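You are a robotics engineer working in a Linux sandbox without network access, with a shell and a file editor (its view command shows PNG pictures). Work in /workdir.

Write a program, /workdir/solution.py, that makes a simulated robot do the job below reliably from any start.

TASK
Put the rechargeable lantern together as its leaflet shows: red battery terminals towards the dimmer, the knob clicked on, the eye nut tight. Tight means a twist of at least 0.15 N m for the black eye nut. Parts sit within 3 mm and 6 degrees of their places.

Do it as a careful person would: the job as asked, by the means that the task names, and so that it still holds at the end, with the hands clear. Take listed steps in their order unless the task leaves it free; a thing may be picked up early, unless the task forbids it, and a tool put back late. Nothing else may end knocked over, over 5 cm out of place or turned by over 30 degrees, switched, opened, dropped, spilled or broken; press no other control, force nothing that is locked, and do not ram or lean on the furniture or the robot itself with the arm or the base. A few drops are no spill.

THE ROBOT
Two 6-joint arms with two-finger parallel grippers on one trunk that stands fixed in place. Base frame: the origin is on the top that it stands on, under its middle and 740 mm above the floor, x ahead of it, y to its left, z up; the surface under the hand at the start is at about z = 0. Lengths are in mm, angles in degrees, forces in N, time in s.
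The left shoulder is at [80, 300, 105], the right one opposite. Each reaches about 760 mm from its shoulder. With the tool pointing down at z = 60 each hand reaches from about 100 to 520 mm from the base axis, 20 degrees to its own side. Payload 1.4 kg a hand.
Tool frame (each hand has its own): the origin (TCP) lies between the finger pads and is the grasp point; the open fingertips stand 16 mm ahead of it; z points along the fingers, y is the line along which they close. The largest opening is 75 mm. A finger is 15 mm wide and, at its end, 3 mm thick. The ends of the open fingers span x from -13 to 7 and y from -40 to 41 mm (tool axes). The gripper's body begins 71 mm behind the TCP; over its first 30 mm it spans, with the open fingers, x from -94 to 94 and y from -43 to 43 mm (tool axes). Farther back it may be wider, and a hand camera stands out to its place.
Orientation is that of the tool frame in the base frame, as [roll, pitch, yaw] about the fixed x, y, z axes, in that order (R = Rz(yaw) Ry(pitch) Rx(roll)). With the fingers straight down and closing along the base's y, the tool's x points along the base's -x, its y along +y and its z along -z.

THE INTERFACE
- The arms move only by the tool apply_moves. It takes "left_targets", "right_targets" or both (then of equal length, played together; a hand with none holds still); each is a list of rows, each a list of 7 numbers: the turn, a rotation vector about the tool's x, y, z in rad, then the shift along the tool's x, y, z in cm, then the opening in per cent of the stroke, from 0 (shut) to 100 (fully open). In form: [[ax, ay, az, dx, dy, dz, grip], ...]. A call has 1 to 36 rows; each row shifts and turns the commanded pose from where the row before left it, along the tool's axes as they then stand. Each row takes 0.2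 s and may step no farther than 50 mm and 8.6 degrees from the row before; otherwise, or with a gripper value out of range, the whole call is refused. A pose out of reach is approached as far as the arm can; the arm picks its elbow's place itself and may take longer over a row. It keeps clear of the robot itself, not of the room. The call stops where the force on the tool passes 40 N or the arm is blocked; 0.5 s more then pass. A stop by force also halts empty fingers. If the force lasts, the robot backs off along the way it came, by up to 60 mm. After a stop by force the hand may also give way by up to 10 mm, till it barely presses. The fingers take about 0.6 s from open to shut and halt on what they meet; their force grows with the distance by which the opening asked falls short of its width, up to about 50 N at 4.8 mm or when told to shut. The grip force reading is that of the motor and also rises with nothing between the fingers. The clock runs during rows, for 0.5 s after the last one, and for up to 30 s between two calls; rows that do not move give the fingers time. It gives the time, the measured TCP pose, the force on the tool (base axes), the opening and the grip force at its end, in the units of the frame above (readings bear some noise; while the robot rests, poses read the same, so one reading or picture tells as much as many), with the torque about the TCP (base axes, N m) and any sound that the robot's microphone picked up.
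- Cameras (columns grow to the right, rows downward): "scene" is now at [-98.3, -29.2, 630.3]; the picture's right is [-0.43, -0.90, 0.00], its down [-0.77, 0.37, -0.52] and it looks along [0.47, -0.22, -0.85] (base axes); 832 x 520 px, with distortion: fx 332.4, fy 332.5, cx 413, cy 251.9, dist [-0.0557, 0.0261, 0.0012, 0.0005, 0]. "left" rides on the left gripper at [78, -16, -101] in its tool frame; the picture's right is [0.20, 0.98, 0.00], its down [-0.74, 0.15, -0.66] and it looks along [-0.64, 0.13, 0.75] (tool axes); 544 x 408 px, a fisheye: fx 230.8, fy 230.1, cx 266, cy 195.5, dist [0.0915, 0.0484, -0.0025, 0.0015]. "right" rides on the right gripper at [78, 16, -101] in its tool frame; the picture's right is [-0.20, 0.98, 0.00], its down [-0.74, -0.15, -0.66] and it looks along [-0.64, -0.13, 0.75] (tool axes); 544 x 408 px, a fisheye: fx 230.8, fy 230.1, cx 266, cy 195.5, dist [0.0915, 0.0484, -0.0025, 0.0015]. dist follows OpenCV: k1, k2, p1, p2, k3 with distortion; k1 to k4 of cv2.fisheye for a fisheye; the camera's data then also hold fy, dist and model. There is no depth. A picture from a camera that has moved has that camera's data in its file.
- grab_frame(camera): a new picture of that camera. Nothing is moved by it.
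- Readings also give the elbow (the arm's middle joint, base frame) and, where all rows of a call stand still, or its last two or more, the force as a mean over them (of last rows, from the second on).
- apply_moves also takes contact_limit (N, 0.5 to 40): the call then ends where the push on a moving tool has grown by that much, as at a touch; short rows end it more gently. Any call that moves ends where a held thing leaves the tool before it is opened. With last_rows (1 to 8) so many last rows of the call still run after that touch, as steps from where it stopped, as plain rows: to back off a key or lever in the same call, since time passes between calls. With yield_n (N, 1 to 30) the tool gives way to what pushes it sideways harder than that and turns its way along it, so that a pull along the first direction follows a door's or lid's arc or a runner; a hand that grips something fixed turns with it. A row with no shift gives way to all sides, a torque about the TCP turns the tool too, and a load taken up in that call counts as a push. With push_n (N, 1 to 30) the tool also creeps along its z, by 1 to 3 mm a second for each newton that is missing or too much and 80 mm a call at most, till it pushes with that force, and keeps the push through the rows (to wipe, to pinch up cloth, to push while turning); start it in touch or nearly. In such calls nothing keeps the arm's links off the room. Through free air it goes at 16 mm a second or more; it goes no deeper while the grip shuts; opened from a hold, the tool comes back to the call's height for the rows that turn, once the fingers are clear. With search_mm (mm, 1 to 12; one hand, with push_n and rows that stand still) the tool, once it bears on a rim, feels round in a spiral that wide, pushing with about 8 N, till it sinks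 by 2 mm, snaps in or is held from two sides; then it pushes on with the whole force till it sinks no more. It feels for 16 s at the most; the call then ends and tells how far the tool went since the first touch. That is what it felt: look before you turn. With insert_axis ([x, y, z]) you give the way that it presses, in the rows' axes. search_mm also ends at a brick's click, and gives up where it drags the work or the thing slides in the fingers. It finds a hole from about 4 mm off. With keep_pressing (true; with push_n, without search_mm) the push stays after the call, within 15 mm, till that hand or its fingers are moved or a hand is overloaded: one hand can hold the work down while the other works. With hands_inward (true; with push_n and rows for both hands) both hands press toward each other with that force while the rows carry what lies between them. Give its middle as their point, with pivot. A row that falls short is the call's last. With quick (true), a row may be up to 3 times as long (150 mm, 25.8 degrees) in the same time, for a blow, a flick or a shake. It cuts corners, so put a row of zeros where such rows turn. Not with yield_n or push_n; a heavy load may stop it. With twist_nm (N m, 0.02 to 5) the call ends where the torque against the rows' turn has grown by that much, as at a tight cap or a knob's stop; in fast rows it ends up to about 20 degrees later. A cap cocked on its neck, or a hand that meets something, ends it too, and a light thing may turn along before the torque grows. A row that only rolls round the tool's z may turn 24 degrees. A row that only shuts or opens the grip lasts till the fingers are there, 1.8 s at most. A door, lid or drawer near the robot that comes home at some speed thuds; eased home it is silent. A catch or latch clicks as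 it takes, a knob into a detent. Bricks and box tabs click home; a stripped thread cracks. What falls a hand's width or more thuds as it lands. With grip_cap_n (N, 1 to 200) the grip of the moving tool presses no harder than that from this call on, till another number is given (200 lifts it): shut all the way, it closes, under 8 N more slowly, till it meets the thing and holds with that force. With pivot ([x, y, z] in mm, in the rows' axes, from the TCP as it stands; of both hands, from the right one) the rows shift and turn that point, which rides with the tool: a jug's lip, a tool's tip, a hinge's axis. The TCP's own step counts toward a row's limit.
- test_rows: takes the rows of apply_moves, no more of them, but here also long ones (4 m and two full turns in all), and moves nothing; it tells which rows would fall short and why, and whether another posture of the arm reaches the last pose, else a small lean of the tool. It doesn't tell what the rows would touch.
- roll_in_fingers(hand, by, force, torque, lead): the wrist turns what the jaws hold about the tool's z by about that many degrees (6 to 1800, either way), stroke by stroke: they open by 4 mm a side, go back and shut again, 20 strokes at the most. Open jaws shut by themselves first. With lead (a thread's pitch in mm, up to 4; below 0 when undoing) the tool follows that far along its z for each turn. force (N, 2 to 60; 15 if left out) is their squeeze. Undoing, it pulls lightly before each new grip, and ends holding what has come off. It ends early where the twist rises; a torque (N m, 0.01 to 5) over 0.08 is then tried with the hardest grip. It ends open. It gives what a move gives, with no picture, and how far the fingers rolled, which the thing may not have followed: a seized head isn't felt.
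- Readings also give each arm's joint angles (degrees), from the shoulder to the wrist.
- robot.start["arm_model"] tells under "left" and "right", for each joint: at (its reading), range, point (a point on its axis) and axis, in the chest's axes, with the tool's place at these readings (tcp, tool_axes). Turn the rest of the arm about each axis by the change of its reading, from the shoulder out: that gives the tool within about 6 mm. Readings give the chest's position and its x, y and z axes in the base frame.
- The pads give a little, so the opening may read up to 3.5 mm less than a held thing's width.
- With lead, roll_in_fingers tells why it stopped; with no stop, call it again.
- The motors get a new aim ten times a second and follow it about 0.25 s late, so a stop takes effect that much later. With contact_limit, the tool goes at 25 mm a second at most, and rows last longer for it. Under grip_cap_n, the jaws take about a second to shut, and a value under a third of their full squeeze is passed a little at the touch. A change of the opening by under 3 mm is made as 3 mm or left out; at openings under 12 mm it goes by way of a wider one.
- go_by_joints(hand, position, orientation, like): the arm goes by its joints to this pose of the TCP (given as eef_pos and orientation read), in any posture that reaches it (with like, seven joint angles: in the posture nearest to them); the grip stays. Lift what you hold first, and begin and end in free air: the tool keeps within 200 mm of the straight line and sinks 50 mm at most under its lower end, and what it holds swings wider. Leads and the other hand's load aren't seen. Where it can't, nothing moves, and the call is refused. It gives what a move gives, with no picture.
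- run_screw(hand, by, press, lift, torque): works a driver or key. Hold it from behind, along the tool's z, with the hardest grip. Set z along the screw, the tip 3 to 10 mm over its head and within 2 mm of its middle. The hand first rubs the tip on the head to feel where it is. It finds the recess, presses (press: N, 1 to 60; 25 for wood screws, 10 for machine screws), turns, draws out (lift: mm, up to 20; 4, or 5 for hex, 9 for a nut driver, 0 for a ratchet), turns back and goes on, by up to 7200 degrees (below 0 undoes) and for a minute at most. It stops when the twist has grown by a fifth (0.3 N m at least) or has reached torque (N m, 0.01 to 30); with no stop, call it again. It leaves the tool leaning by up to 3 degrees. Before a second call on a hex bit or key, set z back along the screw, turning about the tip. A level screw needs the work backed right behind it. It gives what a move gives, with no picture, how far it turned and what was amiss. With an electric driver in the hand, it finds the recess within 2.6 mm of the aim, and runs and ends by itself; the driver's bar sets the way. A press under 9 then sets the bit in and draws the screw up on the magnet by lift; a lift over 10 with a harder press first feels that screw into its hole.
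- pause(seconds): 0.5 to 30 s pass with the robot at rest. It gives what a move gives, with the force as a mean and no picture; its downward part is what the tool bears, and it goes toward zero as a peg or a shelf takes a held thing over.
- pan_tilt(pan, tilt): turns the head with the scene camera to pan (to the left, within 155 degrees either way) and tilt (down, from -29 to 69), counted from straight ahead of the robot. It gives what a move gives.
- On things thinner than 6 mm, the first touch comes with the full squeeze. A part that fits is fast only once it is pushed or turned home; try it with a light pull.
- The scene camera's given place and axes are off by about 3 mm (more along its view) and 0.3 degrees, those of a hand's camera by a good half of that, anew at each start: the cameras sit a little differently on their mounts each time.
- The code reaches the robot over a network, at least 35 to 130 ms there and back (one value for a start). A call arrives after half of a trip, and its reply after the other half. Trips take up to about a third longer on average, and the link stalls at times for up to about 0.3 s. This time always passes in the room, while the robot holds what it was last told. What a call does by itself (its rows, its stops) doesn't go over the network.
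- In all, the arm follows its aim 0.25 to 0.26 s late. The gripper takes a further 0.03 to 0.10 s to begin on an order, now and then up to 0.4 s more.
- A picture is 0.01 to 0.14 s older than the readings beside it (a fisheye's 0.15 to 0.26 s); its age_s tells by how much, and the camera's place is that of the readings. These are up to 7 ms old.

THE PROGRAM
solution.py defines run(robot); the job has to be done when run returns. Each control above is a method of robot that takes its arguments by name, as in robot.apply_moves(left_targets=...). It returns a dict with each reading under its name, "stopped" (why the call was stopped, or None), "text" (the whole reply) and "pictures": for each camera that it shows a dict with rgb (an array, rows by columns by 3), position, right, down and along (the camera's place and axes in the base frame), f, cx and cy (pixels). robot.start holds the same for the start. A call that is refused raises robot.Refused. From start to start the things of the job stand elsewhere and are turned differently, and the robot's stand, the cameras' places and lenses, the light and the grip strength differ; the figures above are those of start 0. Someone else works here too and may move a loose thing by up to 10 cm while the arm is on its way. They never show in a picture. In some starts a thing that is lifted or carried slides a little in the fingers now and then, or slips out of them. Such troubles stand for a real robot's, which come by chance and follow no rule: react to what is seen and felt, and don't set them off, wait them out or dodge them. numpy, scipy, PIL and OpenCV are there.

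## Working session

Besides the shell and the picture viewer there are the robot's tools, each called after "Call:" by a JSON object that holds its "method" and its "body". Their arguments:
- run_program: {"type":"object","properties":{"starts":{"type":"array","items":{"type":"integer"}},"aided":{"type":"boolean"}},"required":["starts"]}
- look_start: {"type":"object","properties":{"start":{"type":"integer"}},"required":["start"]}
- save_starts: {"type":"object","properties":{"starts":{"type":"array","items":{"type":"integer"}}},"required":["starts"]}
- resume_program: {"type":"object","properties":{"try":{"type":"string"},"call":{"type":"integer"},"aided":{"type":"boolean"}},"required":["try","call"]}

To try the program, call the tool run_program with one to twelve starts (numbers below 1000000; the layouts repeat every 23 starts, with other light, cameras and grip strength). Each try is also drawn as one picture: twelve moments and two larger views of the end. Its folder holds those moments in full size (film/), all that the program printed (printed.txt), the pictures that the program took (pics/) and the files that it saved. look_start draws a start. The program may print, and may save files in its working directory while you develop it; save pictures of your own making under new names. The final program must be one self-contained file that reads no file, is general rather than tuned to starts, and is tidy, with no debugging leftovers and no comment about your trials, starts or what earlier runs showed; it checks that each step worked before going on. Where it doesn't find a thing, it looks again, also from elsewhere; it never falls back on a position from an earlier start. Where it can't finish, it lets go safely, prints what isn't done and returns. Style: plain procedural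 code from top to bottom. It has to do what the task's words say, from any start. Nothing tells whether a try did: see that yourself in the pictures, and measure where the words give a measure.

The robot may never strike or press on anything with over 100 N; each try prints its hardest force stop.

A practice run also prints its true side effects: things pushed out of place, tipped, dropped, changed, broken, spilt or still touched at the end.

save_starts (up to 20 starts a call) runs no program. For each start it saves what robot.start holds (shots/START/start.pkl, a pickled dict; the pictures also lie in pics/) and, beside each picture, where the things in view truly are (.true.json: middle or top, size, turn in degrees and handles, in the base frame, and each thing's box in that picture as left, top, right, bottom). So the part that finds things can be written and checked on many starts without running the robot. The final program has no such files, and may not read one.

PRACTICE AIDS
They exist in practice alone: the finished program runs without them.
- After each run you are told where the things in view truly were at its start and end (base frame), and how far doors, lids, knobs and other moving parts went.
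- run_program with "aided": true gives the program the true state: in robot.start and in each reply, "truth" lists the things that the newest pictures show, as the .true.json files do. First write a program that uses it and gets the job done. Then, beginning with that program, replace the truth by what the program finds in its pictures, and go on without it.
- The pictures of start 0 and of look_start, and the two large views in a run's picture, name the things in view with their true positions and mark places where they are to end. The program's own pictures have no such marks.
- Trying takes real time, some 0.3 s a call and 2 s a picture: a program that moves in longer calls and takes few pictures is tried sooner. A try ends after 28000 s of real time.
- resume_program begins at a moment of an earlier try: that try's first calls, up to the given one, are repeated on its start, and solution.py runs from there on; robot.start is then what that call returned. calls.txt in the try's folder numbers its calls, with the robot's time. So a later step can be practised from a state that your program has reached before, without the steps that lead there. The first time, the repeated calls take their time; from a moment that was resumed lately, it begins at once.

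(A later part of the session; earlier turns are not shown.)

```bash
cd /workdir/dev; cat src/80_look.py src/85_handle.py
```

```text
# ---------------------------------------------------------------- looking

def sweep(pans):
    views = []
    for pan in pans:
        call("pan_tilt", pan=pan, tilt=56)
        views.append(scene_view(picture("scene")))
    find_room(views)
    return views


def park(hand, swing=PARKED[0], lean=PARKED[1]):
    """Folds an arm up high, swung about that far inward from straight ahead."""
    postures = grid(np.arange(-130, 31, 10.), [-50, -35, -15, 10, 25], [50, 70, 90], [80], [90], [0])
    postures = postures[joint_room(postures) > 4]
    near, low = clearance(hand, postures, 75, obstacles())
    out = norm(tool_pose(hand, postures)[:, :2, 3] - shoulder(hand)[:2], axis=1)
    rating = 2 * np.minimum(near, 50) + np.minimum(low, 210) - .2 * out - abs(postures[:, :2] - [swing, lean]).sum(1)
    for posture in postures[np.argsort(-rating)[:4]]:
        if abs(posture - true_joints(hand)).max() < 6:
            return
        try:
            return travel(hand, posture)
        except Trouble:
            continue


def survey(names, found=()):
    """Finds parts with the head camera, with the arms held now this way and now that; returns those that never show."""
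    views, found = [], list(found)
    for attempt, (swing, lean) in enumerate([(-120, 10), (-10, 25), (-70, -50), (20, -35)]):
        for hand in HANDS:
            park(hand, swing, lean)
        views = views[-3:] + sweep((-50, 0, 50) if attempt < 2 else (-85, -30, 25, 80))
        found += [find for view in views[3 * (attempt > 0):] for find in candidates(view, names)]
        missing = choose_parts(found, names)
        if not missing:
            break
    find_clutter(views)
    return missing


def look(hand, name):
    """Takes a picture and fits the named part and others near by; returns whether that one showed."""
    view, body = hand_view(hand, picture(hand)), things[name]["on"] or name
    shown = sight(view, body) or body == "base" and refine(view, body, 6) or sight(view, body, far=True)
    if name != body:
        shown = sits(view, name)
        if shown:
            refine(view, name, 5)
    for part in sorted(parts_on(None), key=lambda part: -RADIUS[part]):
        if part != body and in_view(view, part):
            sight(view, part)
    for part in parts_on("base"):
        if part != name and in_view(view, part) and not carried_with("base"):
            refine(view, part)
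    return shown


def examine(hand, name):
    """Looks at a part from above: from several sides if the arm is new or the part's turn is not plain."""
    visited, sightings = [], 0
    needed = 1 if arms[hand]["calibrated"] else 5
    while len(visited) < needed + 3:
        for posture in viewpoints(hand, middle(name), visited)[:3]:
            try:
                travel(hand, posture)
                break
            except Trouble:
                continue
        visited.append(true_joints(hand))
        sightings += look(hand, name)
        if sightings >= needed and (things[name]["turn known"] or len(SYMMETRY[KIND[name]]) > 2):
            arms[hand]["calibrated"] = True
            return True
    return False
# ---------------------------------------------------------------- picking and placing

GRIP_FORCE = 35
# Where a part may meet a rim: the height above its seat, and how widely it then feels by shifting and by turning.
RIMS = {"battery": [(10, .35, .9)], "dimmer": [(10, .4, 1.2)], "deck": [(113, .5, 0), (13, .1, 2)], "knob": [(9, .45, 0)],
        "reflector": [(11, .45, 0)], "column": [(99.5, .45, 0)], "globe": [(10, .45, 0)],
        "hood": [(32, .45, 0), (5, .35, 0)], "nut": [(6, .45, 0)]}
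PUSH = {"battery": 21, "dimmer": 13, "knob": 21}  # N that press a part home while it is held
THREAD_PITCH, THREAD_USED = 1., 5.
TIGHT = .22  # N m beyond the twist of the running nut


def close_on(hand, name, width):
    set_gap(hand, 0, grip_cap_n=GRIP_FORCE)
    arms[hand]["hold"] = arms[hand]["gap"]
    if abs(arms[hand]["gap"] + 1 - width) > 4:
        raise Trouble(f"the fingers did not close on the {name}")


def lost_hold(hand):
    return arms[hand]["gap"] < .6 * arms[hand]["hold"]


def pick(hand, name, grip):
    """Picks a part up; returns False, with nothing done, if it is no longer where the grip was planned for."""
    poses, widths, _ = grips_of(KIND[name])
    tool, width, planned = poses[grip], widths[grip[0]], located(name)
    set_gap(hand, wide_gap(width))
    travel(hand, arm_joints(hand, shift(z=55) @ planned @ tool), 55)
    for lift in (25, 0):
        shown = look(hand, name)
        moved_by = untwist(inv(planned) @ located(name))
        if not shown or norm(moved_by[:3]) > 12 or norm(moved_by[3:]) > 12:
            return False
        settle(hand, shift(z=lift) @ located(name) @ tool, 2 if lift else 1.1)
    refine(hand_view(hand, picture(hand)), name, 6)
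    close_on(hand, name, width)
    # The fingers centre what they close on and square it with their faces.
    astray = untwist(shift(*-PAD) @ held_pose(hand, name) @ tool @ shift(*PAD))
    held = shift(*PAD) @ twist(astray * [1, 0, 1, 0, 1, GRIPS[KIND[name]][grip[0]][3] is None]) @ shift(*-PAD) @ inv(tool)
    assume(name, hand, inv(located(hand)) @ true_tool(hand) @ held, [.9, .9, .7, .6, .6, .8])
    glide(hand, shift(z=55) @ true_tool(hand))
    check_hold(hand, name)
    return True


def check_hold(hand, name):
    """Measures how a part lies in the fingers, where it may have slid or turned; returns the picture's view."""
    if lost_hold(hand):
        raise Trouble(f"the {name} slipped out of the fingers")
    view = hand_view(hand, picture(hand))
    doubt(name, [.2, .2, .3, .3, .3, .3])
    before, pose, pad = covariance.copy(), located(name), true_tool(hand) @ shift(*PAD)
    slides = [pad @ shift(x, 0, z) @ turn(Y, lean) @ inv(pad) @ pose
              for x, z, lean in grid([0, -4, 4], [0, 5, -3], [0, -5, 5]) if not x * lean]
    spins = [pose @ turn(Z, degrees) for degrees in (-12, -6, 6, 12) if KIND[name] in ("dimmer", "deck")]
    swings = [pad @ shift(z=z) @ turn(Y, lean) @ inv(pad) @ pose for z, lean in grid([0, 8], range(-40, 41, 10))]
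    best, chosen = .4, (before, None)
    for guesses, slide, lean, cost in (([pose], 0, 0, 0), (slides + spins, 4, 3, .15), (swings, 6, 20, .3)):
        if best < .9 - cost:
            steps = twist(1e-3 * np.diag([.75 * slide, slide / 40, slide, slide / 8, lean, slide / 8]))
            play_room = untwist(inv(pose) @ pad @ steps @ inv(pad) @ pose) / 1e-3
            covariance[np.ix_(SLOTS[name], SLOTS[name])] += play_room.T @ play_room + np.diag([0, 0, 0, 0, 0, slide ** 2])
            for guess in guesses:
                result = fit(view, name, inv(view["pose"]) @ guess, 6 if slide else 4)
                if merit(result) - cost > best:
                    best, chosen = merit(result) - cost, (covariance.copy(), result)
    covariance[:] = chosen[0]
    if chosen[1]:
        accept(view, chosen[1])
    return view


def shown_share(hand, tool, points):
    """How many of these points the hand's camera would see past the fingers and their load."""
    camera = tool @ inv(true_tool(hand)) @ located(hand) @ arms[hand]["mount"]
    shapes = [posed(inv(camera) @ tool, hand_shape(arms[hand]["gap"]))]
    shapes += [posed(inv(camera) @ tool @ held_pose(hand, name), PLAIN[KIND[name]]) for name in parts_on(hand)]
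    local = moved(inv(camera), points)
    directions = local / norm(local, axis=1, keepdims=True)
    return np.mean((cast(join(*shapes)[0], directions)[0] < 0) & (directions[:, Z] > .6) & (abs(directions[:, Y]) < .7))


def seat_tool(hand, name, degrees):
    """The tool's pose that puts a held part in its seat, turned by so much."""
    place = located("base") @ SEAT[name]
    if name == "knob":
        place = located("deck") @ inv(SEAT["deck"]) @ SEAT[name]
    if name == "deck":
        place = place @ turn(Z, np.degrees(things["dimmer"]["pose"][X, 3] / -SEAT["dimmer"][Y, 3]))
    return place @ turn(Z, degrees) @ inv(held_pose(hand, name))


def lookout(hand, name, above):
    """A posture near a pose of the tool, if it can be with the load over the rod's top, from which the base shows."""
    rim = moved(turn(Z, np.arange(0, 360, 20)), np.array([[RADIUS["base"], 0, 22.]]))[:, 0]
    marks = moved(located("base"), np.r_[rim, grid([0], [0], range(70, 160, 15))])
    rise = ROD_TOP + 5 - SEAT[name][Z, 3] - LEAD_IN[name]
    steps = grid([0, -50, 50, -100, 100], [0, -50, 50, -100, 100], np.unique([0, rise]))
    tools = shift(*steps.T) @ above
    joints = arm_joints(hand, tools)
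    near = clearance(hand, joints, arms[hand]["gap"], obstacles(), load_balls(name, held_pose(hand, name)))[0]
    rating = np.array([min(shown_share(hand, tool, marks), .6) for tool in tools]) - norm(steps - [0, 0, rise], axis=1) / 1000
    rating[1:] -= 9 * ((joint_room(joints - offsets(hand)) < 2) | (near < min(8, near[0])))[1:]
    return joints[rating.argmax()]


def approach_seat(hand, name):
    """Carries a part to above its seat, looking at the base on the way; returns the turn that suits the arm best."""
    for _ in range(4):
        base, turns = located("base"), np.array(SYMMETRY[KIND[name]])
        ratings = rate_seating(hand, name, base, turn(Z, turns) @ inv(held_pose(hand, name)), arms[hand]["gap"], 2.5)
        if not np.isfinite(ratings.max()):
            raise Trouble(f"the {name} cannot be seated as it is held")
        degrees = turns[ratings.argmax()] + NUT_STROKE / 2 * (name == "nut")
        travel(hand, lookout(hand, name, shift(z=LEAD_IN[name]) @ seat_tool(hand, name, degrees)))
        check_hold(hand, name)
        if look(hand, "base") and things["base"]["turn known"] and norm(untwist(inv(base) @ located("base"))) < 10:
            above = shift(z=LEAD_IN[name]) @ seat_tool(hand, name, degrees)
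            travel(hand, arm_joints(hand, above), LEAD_IN[name] - LET_GO[name])
            return degrees
    raise Trouble("the base does not show")


def height_over(hand, tool):
    return true_tool(hand)[Z, 3] - tool[Z, 3]


def sink(hand, tool, height, step=8, slack=2.4):
    """Lowers the hand to a height over a pose in short steps; returns whether nothing held it up."""
    aim = height_over(hand, tool)
    while aim > height:
        aim = max(height, aim - step)
        glide(hand, shift(z=aim) @ tool, 4, free=False)
        if height_over(hand, tool) > aim + slack:
            return False
    return True


def feel_in(hand, name, tool, rim, sideways, swing):
    """Taps round a rim, ever wider and firmer, until the part goes past it; returns the pose that it went in on, or None."""
    for _ in range(12):
        if sink(hand, tool, rim + 3, slack=5):
            break
    if sink(hand, tool, rim - 6, 2.5) or height_over(hand, tool) < 2.8:
        return tool
    centre, touches = held_pose(hand, name), []
    for tap in range(1, 37):
        touches.append(height_over(hand, tool))
        level, angle = np.median(touches), 2.4 * tap
        step = tap ** .5 * np.array([sideways * np.cos(angle), sideways * np.sin(angle), 0, 0, 0, swing * np.sin(1.9 * tap)])
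        trial = tool @ centre @ twist(step) @ inv(centre)
        glide(hand, shift(z=level + 2) @ trial, free=False)
        glide(hand, shift(z=level - 3 - tap / 12) @ trial, 4, free=False)
        if height_over(hand, tool) < level - 1:
            sink(hand, trial, level - 7, 2.5, 3.5)
            if height_over(hand, tool) < level - 3:
                return trial
    return None


def rub(hand, radius):
    """Circles with a light push, so that a part that hangs on an edge drops in."""
    angle = np.linspace(0, 4 * np.pi, 25)
    out = radius * np.sin(angle / 4)
    press_along(hand, arm_joints(hand, shift(out * np.cos(angle), out * np.sin(angle)) @ true_tool(hand)), 4)


def clicked():
    return "snap" in link["heard"]


def press_home(hand, most):
    """Presses down ever harder, up to so many newtons or until something clicks."""
    start = true_tool(hand)
    for newtons in range(5, most + 1, 4):
        if not clicked():
            press_along(hand, arm_joints(hand, shift(z=[min(0, height_over(hand, start))] * 2) @ start), newtons)
    relax(hand)


def line_up(hand, name, degrees):
    """Holds a part just over the first rim on its way; returns the tool's pose at the seat."""
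    foot, rim = held_pose(hand, name)[:3, 3], RIMS[KIND[name]][0][0]
    settle(hand, shift(z=rim + 5) @ seat_tool(hand, name, degrees), 2, foot)
    refine(check_hold(hand, name), "base")
    tool = seat_tool(hand, name, degrees)
    settle(hand, shift(z=rim + 3) @ tool, .8, foot)
    return tool


def push_in(hand, name, tool):
    """Takes a part past its rims and presses it home; returns whether it got past them."""
    link["heard"] = ""
    for rim in RIMS[KIND[name]]:
        tool = feel_in(hand, name, tool, *rim)
        if tool is None:
            return False
    if LET_GO[name]:
        for _ in range(3):
            if height_over(hand, tool) < LET_GO[name] - 1:
                glide(hand, shift(z=LET_GO[name]) @ tool, free=False)
        return True
    for _ in range(12):
        if sink(hand, tool, -2.5, slack=4) or height_over(hand, tool) < 5:
            break
        rub(hand, 1.5)
    if KIND[name] in PUSH:
        press_home(hand, PUSH[KIND[name]])
    elif height_over(hand, tool) > 1.5:
        rub(hand, 1.5)
    relax(hand)
    return True


def seat(hand, name):
    """Lowers a held part into its seat; returns the pose that it has there on the base."""
    degrees = approach_seat(hand, name)
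    if name == "nut":
        sink(hand, line_up(hand, name, degrees), 3, 2.5)
        rub(hand, 2.5)
        turn_nut(hand, inv(held_pose(hand, name)), [])
        return shift(z=THREAD_USED) @ SEAT[name]
    for _ in range(3):
        if push_in(hand, name, line_up(hand, name, degrees)):
            refine(check_hold(hand, name), "base")
            error = untwist(inv(located("base") @ SEAT[name] @ turn(Z, degrees)) @ located(name))
            if clicked() or error[Z] < LET_GO[name] + 4 + RADIUS[name] / 20 and norm(error[3:5]) < 7:
                return SEAT[name] @ turn(Z, degrees)
        glide(hand, shift(z=max(0, RIMS[KIND[name]][0][0] + 5 + SEAT[name][Z, 3] - located(name)[Z, 3])) @ true_tool(hand), free=False)
    raise Trouble(f"the {name} does not go into its seat")


def press_knob():
    """Presses on the knob's top with the shut fingertips."""
    poses, _, rating = grips_of("knob")
    knob = shift(z=HEIGHT["knob"] - GRIPS["knob"][0][0]) @ located("knob")
    ratings = [rating[0] - abs(TILTS)[:, None] + rate_path(hand, knob @ poses[0], (0, 15, 30), 0, obstacles("knob")) for hand in HANDS]
    hand, tool = handiest("knob", ratings, poses[0])
    tips = moved(tool, np.array([(PAD[X], 0, 16)]))[0]
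    tool = located("knob") @ shift(-tips[X], -tips[Y], HEIGHT["knob"] - GRIPS["knob"][0][0]) @ tool
    set_gap(hand, 0, grip_cap_n=GRIP_FORCE)
    travel(hand, arm_joints(hand, shift(z=30) @ tool), 30)
    settle(hand, shift(z=10) @ tool, 1)
    sink(hand, tool, -1, 3)
    press_home(hand, 33)
    glide(hand, shift(z=30) @ true_tool(hand))
    if not clicked():
        print("The knob was pressed home, but no click was heard.")


def handiest(name, ratings, tools):
    """Gets the hand ready that is rated best for a part on the lantern; returns it and its tool's pose."""
    rating, (index, *grip) = best_grip(np.array([value - 6 * (not arms[hand]["calibrated"]) for hand, value in zip(HANDS, ratings)]))
    if not np.isfinite(rating):
        raise Trouble(f"no hand can reach the {name}")
    park(other_hand(HANDS[index]))
    examine(HANDS[index], "base")
    return HANDS[index], tools[tuple(grip)]


def turn_nut(hand, grip, strokes, push=9):
    """One stroke clockwise, pressing so that the lantern stays; returns the twists on the way and their rise over the free strokes'."""
    start, twists = true_tool(hand), []
    centre = shift(*(start @ inv(grip))[:3, 3])
    running = np.median(strokes[:10], 0) if len(strokes) > 2 else np.full(NUT_STROKE // 15, .15)
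    for first in range(0, NUT_STROKE, 15):
        press_along(hand, arm_joints(hand, centre @ turn(Z, -np.linspace(first, first + 15, 4)) @ inv(centre) @ start), push)
        twists.append(link["reply"][hand + "_torque"][Z])
        rise = np.array(twists) - running[:len(twists)]
        if rise[-1] > TIGHT or rise[-2:].sum() > TIGHT * 1.2:
            break
    return twists, rise[-1]


def tighten():
    """Screws the nut down until a fresh grip meets the full twist at once."""
    (poses,), (width,), (rating,) = grips_of("nut")
    hand, grip = handiest("nut", [rating + rate_seating(hand, "nut", located("base"), poses, width, 1) for hand in HANDS], poses)
    grip = turn(Z, heading(located("base")) + NUT_STROKE / 2) @ shift(z=2) @ grip
    set_gap(hand, width + 10)
    travel(hand, arm_joints(hand, shift(*located("nut")[:3, 3] + [0, 0, 35]) @ grip), 35)
    strokes, force, push = [], GRIP_FORCE, 9
    for _ in range(36):
        refine(hand_view(hand, picture(hand)), "base")
        settle(hand, shift(*located("nut")[:3, 3]) @ grip, 1)
        set_gap(hand, 0, grip_cap_n=force)
        if abs(arms[hand]["gap"] + 1 - width) > 4:
            raise Trouble("the fingers did not close on the nut")
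        twists, rise = turn_nut(hand, grip, strokes, push)
        if len(twists) == NUT_STROKE // 15:
            strokes.append(twists)
        elif rise < TIGHT:
            force, push = 200, min(push + 4, 21)
        relax(hand)
        set_gap(hand, width + 10)
        height = max(0, things["nut"]["pose"][Z, 3] - SEAT["nut"][Z, 3] - THREAD_PITCH * len(twists) * 15 / 360) * (len(twists) > 1)
        assume("nut", "base", shift(z=height) @ SEAT["nut"], [.2, .2, .3, .2, .2, .1])
        if len(twists) == 1:
            return glide(hand, shift(z=35) @ true_tool(hand))
        doubt("base", [1, 1, 0, 0, 0, 2])
        back = turn(Z, heading(true_tool(hand) @ inv(grip)) * (1 - eased(16)))
        follow(hand, arm_joints(hand, shift(*located("nut")[:3, 3]) @ back @ grip))
    raise Trouble("the nut does not come tight")


def let_go(hand):
    """Opens the fingers a little, but does not leave them wedged against what is round them."""
    relax(hand)
    gap = arms[hand]["gap"] + 6.5
    set_gap(hand, gap)
    if arms[hand]["gap"] < min(gap, 75) - 2.5:
        set_gap(hand, arms[hand]["gap"] - .5)


def put_down(hand, name, goal):
    travel(hand, arm_joints(hand, shift(z=55) @ goal @ inv(held_pose(hand, name))), 55)
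    check_hold(hand, name)
    tool = goal @ inv(held_pose(hand, name))
    settle(hand, shift(z=6) @ tool, 1.5)
    sink(hand, tool, -2)
    let_go(hand)
    assume_on_table(name, goal, 2, 2)
    glide(hand, shift(z=55) @ true_tool(hand))


def back_off(hand):
    """Lifts the hand straight up until it and its load are clear of all things, or as far as it reaches."""
    load = [load_balls(name, held_pose(hand, name)) for name in parts_on(hand)]
    joints = arm_joints(hand, shift(z=np.arange(0, 165, 5.)) @ true_tool(hand))
    joints = joints[:np.append(joint_room(joints - offsets(hand)) > -1, False).argmin()]
    if len(joints) > 1:
        clear = np.minimum(*clearance(hand, joints, arms[hand]["gap"], obstacles(), *load)) > 12
        follow(hand, joints[:1 + np.append(clear[:-1], True).argmax()])
```

```bash
cd /workdir/dev; cat src/90_run.py; cat wrap.py exp.py build.py ed.py t5.py
```

```text
# ---------------------------------------------------------------- the job

relays = []  # the parts that were set down on the way to their seats
redone = []  # the parts that were taken off their seats again


def nearest_hand(name):
    return min(HANDS, key=lambda hand: reach_error(hand, located(name)[:3, 3], 0) - 150 * arms[hand]["calibrated"])


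def loose_parts():
    return [name for name in list(PARTS)[1:] if name not in parts_on("base")]


def locate(name):
    """Makes sure of a part's pose with a hand's camera, searching the table anew if it is not where it was."""
    for searches in range(4):
        if searches or name not in things:
            survey(loose_parts() + ["base"] * (not parts_on("base")))
        if name in things:
            hand = nearest_hand(name)
            park(other_hand(hand))
            if examine(hand, name):
                return
            mistakes.append((KIND[name], located(name)))
    raise Stuck(f"the {name} does not show")


def take(name, plan):
    """Picks a part up as planned; returns False if the plan has to be made anew."""
    hand, grip, _ = plan
    park(other_hand(hand))
    if not arms[hand]["calibrated"]:
        examine(hand, name)
        return False
    return pick(hand, name, grip)


def place_base():
    """Moves the base to where all its seats are in easy reach; returns whether it stands there."""
    locate("base")
    plan = plan_base() if relays.count("base") < 2 else None
    if plan and take("base", plan):
        put_down(plan[0], "base", plan[2])
        relays.append("base")
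    return plan is None


def mount(hand, name):
    """Seats a held part, lets go and checks it; one that does not sit is gripped again, if it can come off."""
    pose = seat(hand, name)
    tool, held, width = true_tool(hand), things[name]["pose"], arms[hand]["gap"] + 1
    let_go(hand)
    assume(name, "base", pose, [.6, .6, 1, .5, .5, 2])
    doubt("base", [1, 1, 0, 0, 0, 1])
    glide(hand, shift(z=LEAD_IN[name] - LET_GO[name]) @ tool)
    if examine(hand, name):
        return
    if name in redone or name in ("knob", "reflector", "nut"):
        print(f"The {name} went down into its seat, but does not show there plainly.")
        return
    redone.append(name)
    travel(hand, arm_joints(hand, shift(z=LEAD_IN[name]) @ tool), LEAD_IN[name])
    settle(hand, tool, 1.5)
    close_on(hand, name, width)
    assume(name, hand, held, [2, 1, 2, 1, 3, 2])
    raise Trouble(f"the {name} does not sit right")


def place_part(name):
    """Makes the next move with a part; returns whether it is now in its seat and fast."""
    if name not in parts_on("base"):
        if not things["base"]["turn known"]:
            locate("base")
        locate(name)
        hand, _, goal = plan = plan_part(name, 10 + 14 * relays.count(name))
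        if not take(name, plan):
            return False
        if goal is not None:
            put_down(hand, name, goal)
            relays.append(name)
            return False
        mount(hand, name)
    if name == "knob" and not clicked():
        press_knob()
    if name == "nut":
        tighten()
    return True


def recover():
    """After a mishap: lifts the hands clear, and sets down what they still hold."""
    for hand in HANDS:
        relax(hand)
        for name in parts_on(hand):
            if lost_hold(hand):
                below = shift(*located(name)[:2, 3])
                things.pop(name)
                assume_on_table(name, below, 30, 1)
        if not parts_on(hand) and not arms[hand]["opening"]:
            let_go(hand)
        back_off(hand)
        for name in parts_on(hand):
            put_down(hand, name, plan_rest(hand, name))


def persist(step, *arguments):
    """Repeats a step until it says that it is done, recovering from its mishaps."""
    for hand in HANDS:
        arms[hand]["barred"].clear()
    shaken = False
    for _ in range(14):
        try:
            if shaken:
                recover()
            shaken = False
            if step(*arguments):
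                return
        except Trouble as trouble:
            print(f"Trying again: {trouble}.")
            shaken = True
    raise Stuck("there were too many mishaps")


def withdraw():
    """Leaves the hands empty and clear, as well as that can be done."""
    for _ in range(3):
        try:
            recover()
            break
        except Trouble as trouble:
            print(f"While letting go: {trouble}.")
    for hand in HANDS:
        park(hand)


def run(robot):
    connect(robot)
    to_do = list(PARTS)[1:]
    try:
        found = [find for view in sweep((-50, 0, 50)) for find in candidates(view, PARTS)]
        choose_parts(found, list(PARTS))
        survey(list(PARTS), found)
        persist(place_base)
        while to_do:
            persist(place_part, to_do[0])
            to_do.pop(0)
        print("The lantern is together.")
    except (Trouble, Stuck) as trouble:
        print(f"Stopped, as {trouble}. Not done: {', '.join(to_do)}.")
    withdraw()
# ======== development only
import gzip as _gz, pickle as _pk, time as _tm, traceback as _tb, copy as _cp, os as _os, glob as _gl
np.set_printoptions(precision=2, suppress=True, linewidth=170)
_G = globals(); _D = {'n': 0, 'depth': 0, 't0': _tm.time()}; _CALLS = []; _SNAPS = []
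_LOG = open('log.txt', 'w')
_print = print
def print(*a): _say('PRINT', *a)
def _say(*a):
    _LOG.write(f"[{_D['n']:4d}] " + ' ' * _D['depth'] + ' '.join(str(x) for x in a) + '\n'); _LOG.flush()
_STATE = ('arms', 'things', 'room', 'table_shades', 'mistakes', 'covariance', 'relays', 'redone')
def _state():
    seen = room.pop('seen', None); s = _cp.deepcopy({k: _G[k] for k in _STATE})
    if seen is not None: room['seen'] = s['room']['seen'] = seen
    return s
def _restore(s):
    for k in s:
        if isinstance(_G[k], dict): _G[k].clear(); _G[k].update(s[k])
        else: _G[k][:] = s[k]
class _Proxy:
    def __init__(s, r): s._r = r; s.start = r.start; s.Refused = r.Refused
    def __getattr__(s, k):
        def f(**kw):
            if _D['n'] > _D.get('max', 1500) or _tm.time() - _D['t0'] > _D.get('tmax', 7000): raise RuntimeError('dev limit')
            pre = _state() if k == 'grab_frame' else None
            r = getattr(s._r, k)(**kw); _D['n'] += 1
            c = {a: b for a, b in r.items() if a != 'pictures'}
            if pre: c['pic'] = {a: b for a, b in r['pictures'][kw['camera']].items() if a != 'rgb'}; c['state'] = pre
            _CALLS.append((_D['n'], k, kw, c))
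            if r.get('truth'): _D['truth'] = r['truth']
            for l in r.get('text', '').split('\n'):
                if ':' not in l[:45] or 'sound' in l or 'heard' in l or ('stop' in l and 'so far' not in l) or 'reach' in l:
                    if 'joints allow' in l or 'every row is in reach' in l: continue
                    if k != 'grab_frame' and l.strip(): _say('!!', l[:230])
            return r
        return f
def _short(x):
    if isinstance(x, dict) and 'rgb' in x: return x['camera']
    if isinstance(x, dict) and 'quality' in x: return f"q{x['quality']:.2f} s{x['surprise']:.0f}"
    if isinstance(x, np.ndarray) and x.shape == (4, 4): return f"<{x[0,3]:.1f},{x[1,3]:.1f},{x[2,3]:.1f},{heading(x):.0f}>"
    if isinstance(x, np.ndarray): return str(x.round().astype(int).tolist()) if x.size < 8 else '..'
    if isinstance(x, (list, tuple)): return '(' + ','.join(_short(y) for y in x[:6]) + ')'
    if isinstance(x, (float, np.floating)): return f'{x:.1f}'
    return str(x)[:60]
def _trace(name, enter=True, after=None):
    f = _G[name]
    def g(*a, **k):
        head = name + _short(a) + (str(k) if k else '')
        if enter: _say(head, f"t={_tm.process_time():.0f}"); _D['depth'] += 1
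        try: r = f(*a, **k)
        except Trouble as e: _say('TROUBLE in', name, e); raise
        finally: _D['depth'] -= enter
        extra = after(r, *a, **k) if after else ''
        if extra is not None and (not enter or r is not None or extra): _say(*([] if enter else [head]), '->', _short(r), extra)
        return r
    _G[name] = g
def _sd(n): return np.sqrt(np.diag(covariance)[SLOTS[n]])
def _thing(r, v, n, *a, **k): return f"{_D.pop('fit', '')} {untwist(things[n]['pose'])[:3] if things[n]['on'] else _short(things[n]['pose'])}" + (f" tilt {np.degrees(things[n]['pose'][:2, 2])}" if things[n]['on'] == 'base' else '')
def _fit(r, v, n, *a):
    if len(_D.get('fit', '')) > 100: return
    _D['fit'] = _D.get('fit', '') + ' ' + _short(r) + (f" d{r['change'][SLOTS[n]]}" if r and things[n]['on'] else '')
def _match(r, v, *a):
    if v['camera'] != 'scene': _D['fit'] = f'm{r[0]:.2f}'
def _err(r, h, T, *a, **k): return f'err {(true_tool(h) - T)[:3, 3]} {untwist(inv(T) @ true_tool(h))[3:]}'
for _n in ('survey', 'park', 'pick', 'approach_seat', 'feel_in', 'seat', 'mount', 'push_in', 'line_up', 'let_go', 'put_down', 'look', 'press_knob', 'tighten', 'recover', 'locate', 'plan_base', 'back_off', 'place_part', 'place_base'):
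    if _n in _G: _trace(_n)
_trace('examine', True, lambda r, h, n: f"errors {arms[h]['errors'][:6]} {arms[h]['errors'][12:]}")
_trace('plan_part', True, lambda r, *a: f"tilt {TILTS[r[1][1]]}")
for _n in ('sight', 'refine', 'sits'): _trace(_n, False, _thing)
for _n in ('rub', 'press_home'): _trace(_n, False, lambda r, h, *a: f'z {true_tool(h)[2, 3]:.1f}')
def _held(r, h, n, *a):
    _D.pop('fit', None); t = [t for t in _D.get('truth', []) if _KN[KIND[n]] in t['name']]
    t = min(t, key=lambda t: norm(np.array(t['centre']) - located(n)[:3, 3]), default=None)
    return f"{_D.pop('acc', 'NOFIT')} held {untwist(held_pose(h, n))[:3]} mid {moved(located(n), np.array([[0, 0, HEIGHT[n] / 2]]))[0]} yaw {heading(located(n)):.0f} tilt {np.degrees(np.arccos(located(n)[2, 2])):.1f}" + (f" TRUE {t['centre']} {t['yaw']} {t['tilt']}" if t else '')
_KN = dict(base='base', battery='battery', dimmer='switch', deck='deck', knob='knob', reflector='reflector', column='column', globe='globe', hood='hood', nut='eye nut')
def _acc(r, v, res):
    n = [n for n in things if things[n]['on'] in HANDS]
    _D['acc'] = _short(res) + (f" d{res['change'][SLOTS[n[0]]]}" if n else '')
_trace('accept', False, _acc); _trace('check_hold', False, _held)
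_trace('fit', False, _fit); _trace('match', False, _match)
_trace('glide', False, lambda r, h, T, *a, **k: _err(r, h, T) if k.get('free') is False and not a[:1] == () else None)
_trace('settle', False, _err); _trace('sink', False, lambda r, h, T, *a, **k: f'h {height_over(h, T):.1f}')
_trace('travel', False, lambda r, h, q, *a: f'miss {true_joints(h) - q}')
_trace('set_gap', False, lambda r, h, g, **k: f"gap {arms[h]['gap']} force {link['reply'][h + '_grasp_force']}")
_trace('turn_nut', False, lambda r, h, *a: f'{np.array(r[0])} z {true_tool(h)[2, 3]:.1f} ' + str([(t['centre'], t['yaw'], t['tilt']) for t in _D.get('truth', []) if 'eye nut' in t['name']]))
_persist = persist
def persist(step, *a):
    name = a[0] if a else 'base'
    _SNAPS.append((_D['n'], name, _state())); _persist(step, *a)
    _say('TRUTH', [(t['name'][-9:], t['centre'], t['yaw'], t['tilt'], t['foot_top_z']) for t in _D.get('truth', []) if _KN[KIND[name]] in t['name'] or 'base' in t['name']])
_run = run
def _main(robot): _run(robot)
def run(robot):
    try: _main(_Proxy(robot))
    except Exception as e: _say(_tb.format_exc()); _print('EXC', repr(e))
    _f = _gz.open('dev.pkl.gz', 'wb', 1)
    _pk.dump(dict(calls=_CALLS, snaps=_SNAPS, end=_state(), start={k: v for k, v in robot.start.items() if k != 'pictures'}), _f); _f.close()
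    _print('placed', len(parts_on('base')), 'cpu', round(_tm.process_time()), 'real', round(_tm.time() - _D['t0']))
def _resume(robot, run, n):
    d = _pk.load(_gz.open(f'/workdir/runs/{run}/dev.pkl.gz', 'rb'))
    s = [s[2] for s in d['snaps'] if s[0] == n] or [c[3]['state'] for c in d['calls'] if c[0] == n and 'state' in c[3]]
    _restore(s[0]); link.update(robot=robot, reply=robot.start); _D['n'] = n
def _truth(name):
    t = [t for t in _D.get('truth', []) if _KN[KIND[name]] in t['name']]
    return t
def _main(robot):
    connect(robot)
    found = [find for view in sweep((-50, 0, 50)) for find in candidates(view, PARTS)]
    choose_parts(found, list(PARTS)); survey(list(PARTS), found)
    persist(place_base)
    rng = np.random.default_rng(int(abs(robot.start['right_eef_pos'][0]) * 10))
    order = ['first battery', 'second battery', 'dimmer', 'knob', 'nut', 'column', 'globe', 'reflector', 'hood', 'deck']
    inbase = [['first battery'], ['dimmer'], ['second battery', 'dimmer']][rng.integers(3)]
    for name in order:
        try:
            locate(name)
            picks = pick_ratings(name); hand = max(HANDS, key=lambda h: picks[h].max() - 30 * (not arms[h]['calibrated']))
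            if not arms[hand]['calibrated']: continue
            if not take(name, (hand, best_grip(picks[hand])[1], None)): continue
            if name in inbase:
                goal = shift(*moved(located('base'), np.array([[-28, rng.uniform(-20, 20), 50]]))[0] - located(name)[:3, 3]) @ true_tool(hand)
                travel(hand, arm_joints(hand, goal))
            else:
                spot = free_spots(name, lambda p: reach_error(hand, p, 330), 45)[0]
                tools = shift(z=75 + HEIGHT[name] / 2) @ spot @ pointing_down(YAWS, 0) @ turn(X, 75 if name in ('hood', 'deck', 'reflector', 'knob', 'nut') else 50)
                q = arm_joints(hand, tools); ok = np.minimum(np.minimum(*clearance(hand, q, arms[hand]['gap'], obstacles())), joint_room(q)).clip(-99, 15) + rng.uniform(0, 3, len(q))
                travel(hand, q[ok.argmax()])
            where = located(name)[:3, 3]
            set_gap(hand, 75); call('pause', seconds=3); things.pop(name)
            back_off(hand)
            for p in viewpoints(hand, where * [1, 1, 0] + [0, 0, 40])[:1]: travel(hand, p)
            hand_view(hand, picture(hand))
            ts = _truth(name)
            if not ts: continue
            t = min(ts, key=lambda t: norm(t['centre'] - where)); visited = []
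            _say('FALLEN', name, t['centre'], t['yaw'], t['tilt'], t['foot_top_z'], where)
            room['clutter'].append(solid(*t['centre'][:2], t['foot_top_z'][1], rounding=max(RADIUS[name], HEIGHT[name] / 2)))
            for _ in range(3):
                p = viewpoints(hand, np.array(t['centre']), visited)[0]; travel(hand, p); visited.append(p)
                v = hand_view(hand, picture(hand)); _say('SHOT', name)
                for part in parts_on(None):
                    if in_view(v, part): sight(v, part)
        except (Trouble, Stuck, IndexError) as e:
            _say('PRINT', repr(e)); recover()
    for h in HANDS: park(h, -120)
    sweep((-50, 0, 50))
import glob,sys
src='\n\n'.join(open(f).read() for f in sorted(glob.glob('/workdir/dev/src/*.py')))
open('/workdir/dev/lan.py','w').write(src)
if len(sys.argv)>1:
    extra=''.join('\n\n'+open('/workdir/dev/'+f).read() for f in sys.argv[1:] if f!='final')
    open('/workdir/solution.py','w').write(src+extra)
def sub(f,a,b):
    if '/' not in f:
        import glob; g=glob.glob(f'/workdir/dev/src/{f}*'); f=g[0] if g else '/workdir/dev/'+f
    s=open(f).read(); assert s.count(a)==1,(f,a[:60],s.count(a)); open(f,'w').write(s.replace(a,b))
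def put(f,name,text):
    """replace a top-level function"""
    import glob,re; f=glob.glob(f'/workdir/dev/src/{f}*')[0]; s=open(f).read()
    m=re.search(r'^def '+name+r'\(.*?(?=^\S|\Z)',s[0:],re.S|re.M)
    i=s.index('def '+name+'('); 
    m=re.compile(r'\n\n\n(?=\S)').search(s,i); j=m.start() if m else len(s.rstrip('\n'))
    if text.strip(): s=s[:i]+text.strip('\n')+s[j:]
    else: s=(s[:i].rstrip('\n')+s[j:])
    open(f,'w').write(s)
from ov import *
S=pickle.load(open('/workdir/tmp/fallen.pkl','rb')); ims=[];lab=[]
for s in sorted(S,key=lambda s:KIND[s['name']]):
    name=s['name']
    if len(sys.argv)>1 and KIND[name] not in sys.argv[1:]: continue
    views=[]; t0=time.time()
    for n in s['shots']:
        v=view_at(s['run'],n)
        for part in sorted(parts_on(None),key=lambda p:-RADIUS[p]):
            if in_view(v,part): sight(v,part)
        weigh_pixels(v,name); views.append(v)
    room['clutter']=[c for c in room['clutter'] if norm(np.array(c[:2])-s['centre'][:2])>1]
    sc,pose=lie_of(views,name,s['where'])
    c=moved(pose,np.array([[0,0,HEIGHT[name]/2]]))[0]
    print(s['run'][3:],name,f"{sc:.2f}",(c-s['centre']).round(),f"tilt {np.degrees(np.arccos(pose[2,2].clip(-1,1))):.0f}/{s['tilt']:.0f} yaw {heading(pose):.0f}/{s['yaw']:.0f} {time.time()-t0:.0f}s")
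    if s['tilt']>5 or s['z'][0]>1 or pose[2,2]<.99:
        assume(name,None,pose,np.ones(6)); sz=int(np.clip(3.2*max(RADIUS[name],HEIGHT[name]/2)*1.3+25,60,200))
        for v in views[:2]: ims.append(cv2.resize(overlay(v,[name],3,name,sz),(150,150),interpolation=cv2.INTER_AREA)); lab.append(s['run'][3:])
save(ims,10,labels=lab)
```

```bash
cd /workdir/dev; cat t4.py; cat ov.py; cat lg; ls /workdir/runs | tail -20; ls /workdir/shots | wc -l
```

```text
from util import *
import sys
def setup(s):
    fake_init(pickle.load(open(f'/workdir/shots/{s}/start.pkl','rb')))
    tr=layout(s); lf=([p for k,p in tr if k=='leaflet']+[shift(1500,0)@turn(Z,-90)])[0]
    for h in HANDS: arms[h]['calibrated']=h=='right'
    table=lf@shift(0,-300); room.update(table=table,half=np.array([1000,400. if lf[0,3]<1400 else 2000]),clutter=[])
    room['fixed']=[solid(*(table@shift(y=900))[:2,3],2000,heading(table),3000,500),solid(*(lf@shift(y=-31))[:2,3],142,heading(lf),218,70,rise=2),solid(*(lf@shift(y=70))[:2,3],270,heading(lf),215,32)]
    left=list(PARTS)
    for k,p in tr:
        n=next((n for n in left if KIND[n]==k),None)
        if n: assume_on_table(n,p,1,1); left.remove(n)
    return left
if __name__=='__main__':
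  for s in map(int,sys.argv[1:]):
    left=setup(s); t0=time.time()
    if 'base' in left: print(s,'no base'); continue
    b=located('base'); w=workability(b); p=plan_base()
    o=f"{s} miss{left} base {b[:2,3].round()} r {[int(norm(b[:2,3]-shoulder(h)[:2])) for h in HANDS]} w {w:.0f}"
    if p: o+=f" -> {p[0]} {p[2][:2,3]} turn {heading(inv(b)@p[2]):.0f} w {workability(p[2]):.0f}"; things['base']['pose']=p[2]
    o+=f' {time.time()-t0:.0f}s |'
    for n in list(PARTS)[1:]:
        if n in left: continue
        k=[]
        try:
            for _ in range(4):
                h,g,goal=plan_part(n,10+14*len(k)); arms[h]['calibrated']=True; k.append(h[0]+str(TILTS[g[1]]))
                if goal is None: break
                things[n]['pose']=goal
            else: k.append('LOOP')
        except Trouble: k.append('FAIL')
        o+=f" {n[:3]}:"+'>'.join(k); assume(n,'base',SEAT[n],[1]*6)
    print(o,f'{time.time()-t0:.0f}s',flush=True)
from util import *
import sys,copy,os,gzip
STATE=('arms','things','room','table_shades','mistakes','covariance')
def restore(s):
    s=copy.deepcopy(s)
    for k in s:
        g=getattr(L,k)
        if isinstance(g,dict): g.clear(); g.update(s[k])
        else: g[:]=s[k]
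    for a in arms.values(): a.setdefault('barred',[])
    for k in ('fixed','clutter'):
        if k in room: room[k]=[p if len(p)==10 else solid(p[0],p[1],p[7],*p[2:7],p[8]) for p in room[k]]
_c={}
def rdir(run):
    if '_' in str(run) and '/' not in str(run): a,b=run.split('_'); return f'/workdir/runs/{int(a):03d}_start{b}'
    return run if '/' in str(run) else sorted(glob.glob(f'/workdir/runs/{int(run):03d}_*'))[0]
def load(run):
    d=rdir(run)
    if d not in _c: _c[d]=pickle.load(open(d+'/dev.pkl','rb') if os.path.exists(d+'/dev.pkl') else gzip.open(d+'/dev.pkl.gz'))
    return _c[d]
def grabs(run): return [c for c in load(run)['calls'] if c[1]=='grab_frame']
def pic(run,n):
    g=grabs(run); k=[c[0] for c in g].index(n); c=g[k]; cam=c[2]['camera']
    fs=sorted((f for f in glob.glob(rdir(run)+'/pics/*.png') if not os.path.basename(f).startswith('000')),key=lambda f:int(os.path.basename(f).split('_')[0]))
    f=fs[k+len(fs)-len(g)]; assert cam in f,(f,cam,len(fs),len(g))
    return cam,{**c[3]['pic'],'rgb':cv2.imread(f)[...,::-1].copy()},c[3]['state']
def view_at(run,n):
    cam,p,s=pic(run,n); restore(s)
    return scene_view(p) if cam=='scene' else hand_view(cam,p)
def edges(im,view,name,k,col=(255,255,0),local=None):
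    local=inv(view['pose'])@located(name) if local is None else local
    try: pts=outline(view,shape_of(name),local,neighbours(view,name))[0]
    except Exception as e: return
    for u,v in (pixels(view,moved(local,pts))+.5)*k: cv2.circle(im,(int(u),int(v)),0 if k<3 else 1,col,-1)
def overlay(view,names=None,k=2,centre=None,size=None,gain=1):
    im=cv2.resize(np.uint8((view['rgb']*float(gain)).clip(0,255)),None,fx=k,fy=k,interpolation=cv2.INTER_CUBIC)
    for n in (things if names is None else names):
        c=moved(inv(view['pose']),middle(n)[None])[0]
        if c[2]>0: edges(im,view,n,k,(0,255,255) if things[n]['on'] in HANDS else (255,255,0))
    if centre is not None:
        u,v=pixels(view,moved(inv(view['pose']),middle(centre)[None]))[0]*k
        im=cv2.getRectSubPix(im,(size*k,size*k),(float(int(u)),float(int(v))))
    return im
def save(ims,cols,f='/workdir/tmp/o.png',labels=None):
    h=max(i.shape[0] for i in ims); w=max(i.shape[1] for i in ims); rows=-(-len(ims)//cols)
    M=np.zeros((h*rows,w*cols,3),np.uint8)
    for j,i in enumerate(ims):
        y,x=j//cols*h,j%cols*w; M[y:y+i.shape[0],x:x+i.shape[1]]=i
        if labels: cv2.putText(M,str(labels[j]),(x+3,y+14),0,.5,(255,255,255),1)
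    cv2.imwrite(f,M[...,::-1])
def diag(view,name,k=4,size=120,gain=1.2,refit=5,local=None,centre=None):
    local=inv(view['pose'])@located(name) if local is None else local; r=None
    if refit:
        r=fit(view,name,local,refit); local=r['local'] if r else local
    im=cv2.resize(np.uint8((view['rgb']*float(gain)).clip(0,255)),None,fx=k,fy=k,interpolation=cv2.INTER_CUBIC)
    pts,out,sides,rim=outline(view,shape_of(name),local,neighbours(view,name))
    if len(pts):
        uv=pixels(view,moved(local,pts)); off,sure=find_edges(view,uv,out,sides,2)
        for p,o,f,s,sd in zip(uv,out,off,sure,sides.T):
            plain=COLOUR[sd[0]]!=COLOUR[sd[1]]
            col=(0,0,255) if s<(.25 if plain else .08) else (255,0,255) if abs(f)>1 else (0,255,0) if plain else (0,255,255)
            a=(p+.5)*k; b=(p+o*f*(s>.05)+.5)*k
            cv2.line(im,tuple(np.int32(a).tolist()),tuple(np.int32(b).tolist()),col,1); cv2.circle(im,tuple(np.int32(a).tolist()),1,col,-1)
    c=np.array([[0,0,HEIGHT[name]/2]]) if centre is None else np.array([centre])
    u,v=pixels(view,moved(local,c))[0]*k
    im=cv2.getRectSubPix(im,(size*k,size*k),(float(int(u)),float(int(v))))
    cv2.putText(im,f"{name} q{r['quality']:.2f} s{r['surprise']:.0f}" if r else name,(60,14),0,.5,(255,255,0),1)
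    return im
if __name__=='__main__':
    # ov.py run centre|- size k n...
    run,centre,size,k=sys.argv[1],sys.argv[2].replace('_',' '),int(sys.argv[3]),int(sys.argv[4]); ns=[int(x) for x in sys.argv[5:]]
    gain=float(os.environ.get('GAIN',1))
    ims=[overlay(view_at(run,n),[] if os.environ.get('RAW') else None,k,None if centre=='-' else centre,size,gain) for n in ns]
    save(ims,max(1,min(len(ims),1500//ims[0].shape[1])),labels=ns)
#!/bin/bash
# lg run_start [from to] : log without the routine lines
d=$(ls -d /workdir/runs/$(printf %03d $((10#${1%%_*})))_* | head -1); [[ $1 == *_* ]] && d=/workdir/runs/$(printf %03d $((10#${1%%_*})))_start${1#*_}
awk -v a=${2:-0} -v b=${3:-99999} '{n=substr($0,2,4)+0} n>=a && n<=b' $d/log.txt | grep -v -E "${SKIP:-glide|sink|park\(|-> True $|look\(|travel\(.*miss|sight\(.*-> True|set_gap.*force 0|^  File|^ |locate\(|back_off|examine\(|place_part\(|approach_seat\(|seat\(}" | sed 's/-> None//; s/  */ /g; s/ t=[0-9]*$//' | cut -c1-${W:-170}
020_start56
020_start65
020_start66
021_start23
022_start100
022_start101
022_start102
022_start103
022_start104
022_start105
022_start106
022_start107
022_start108
022_start111
022_start112
022_start47
023_start104
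023_start108
023_start112
023_start47
23
```

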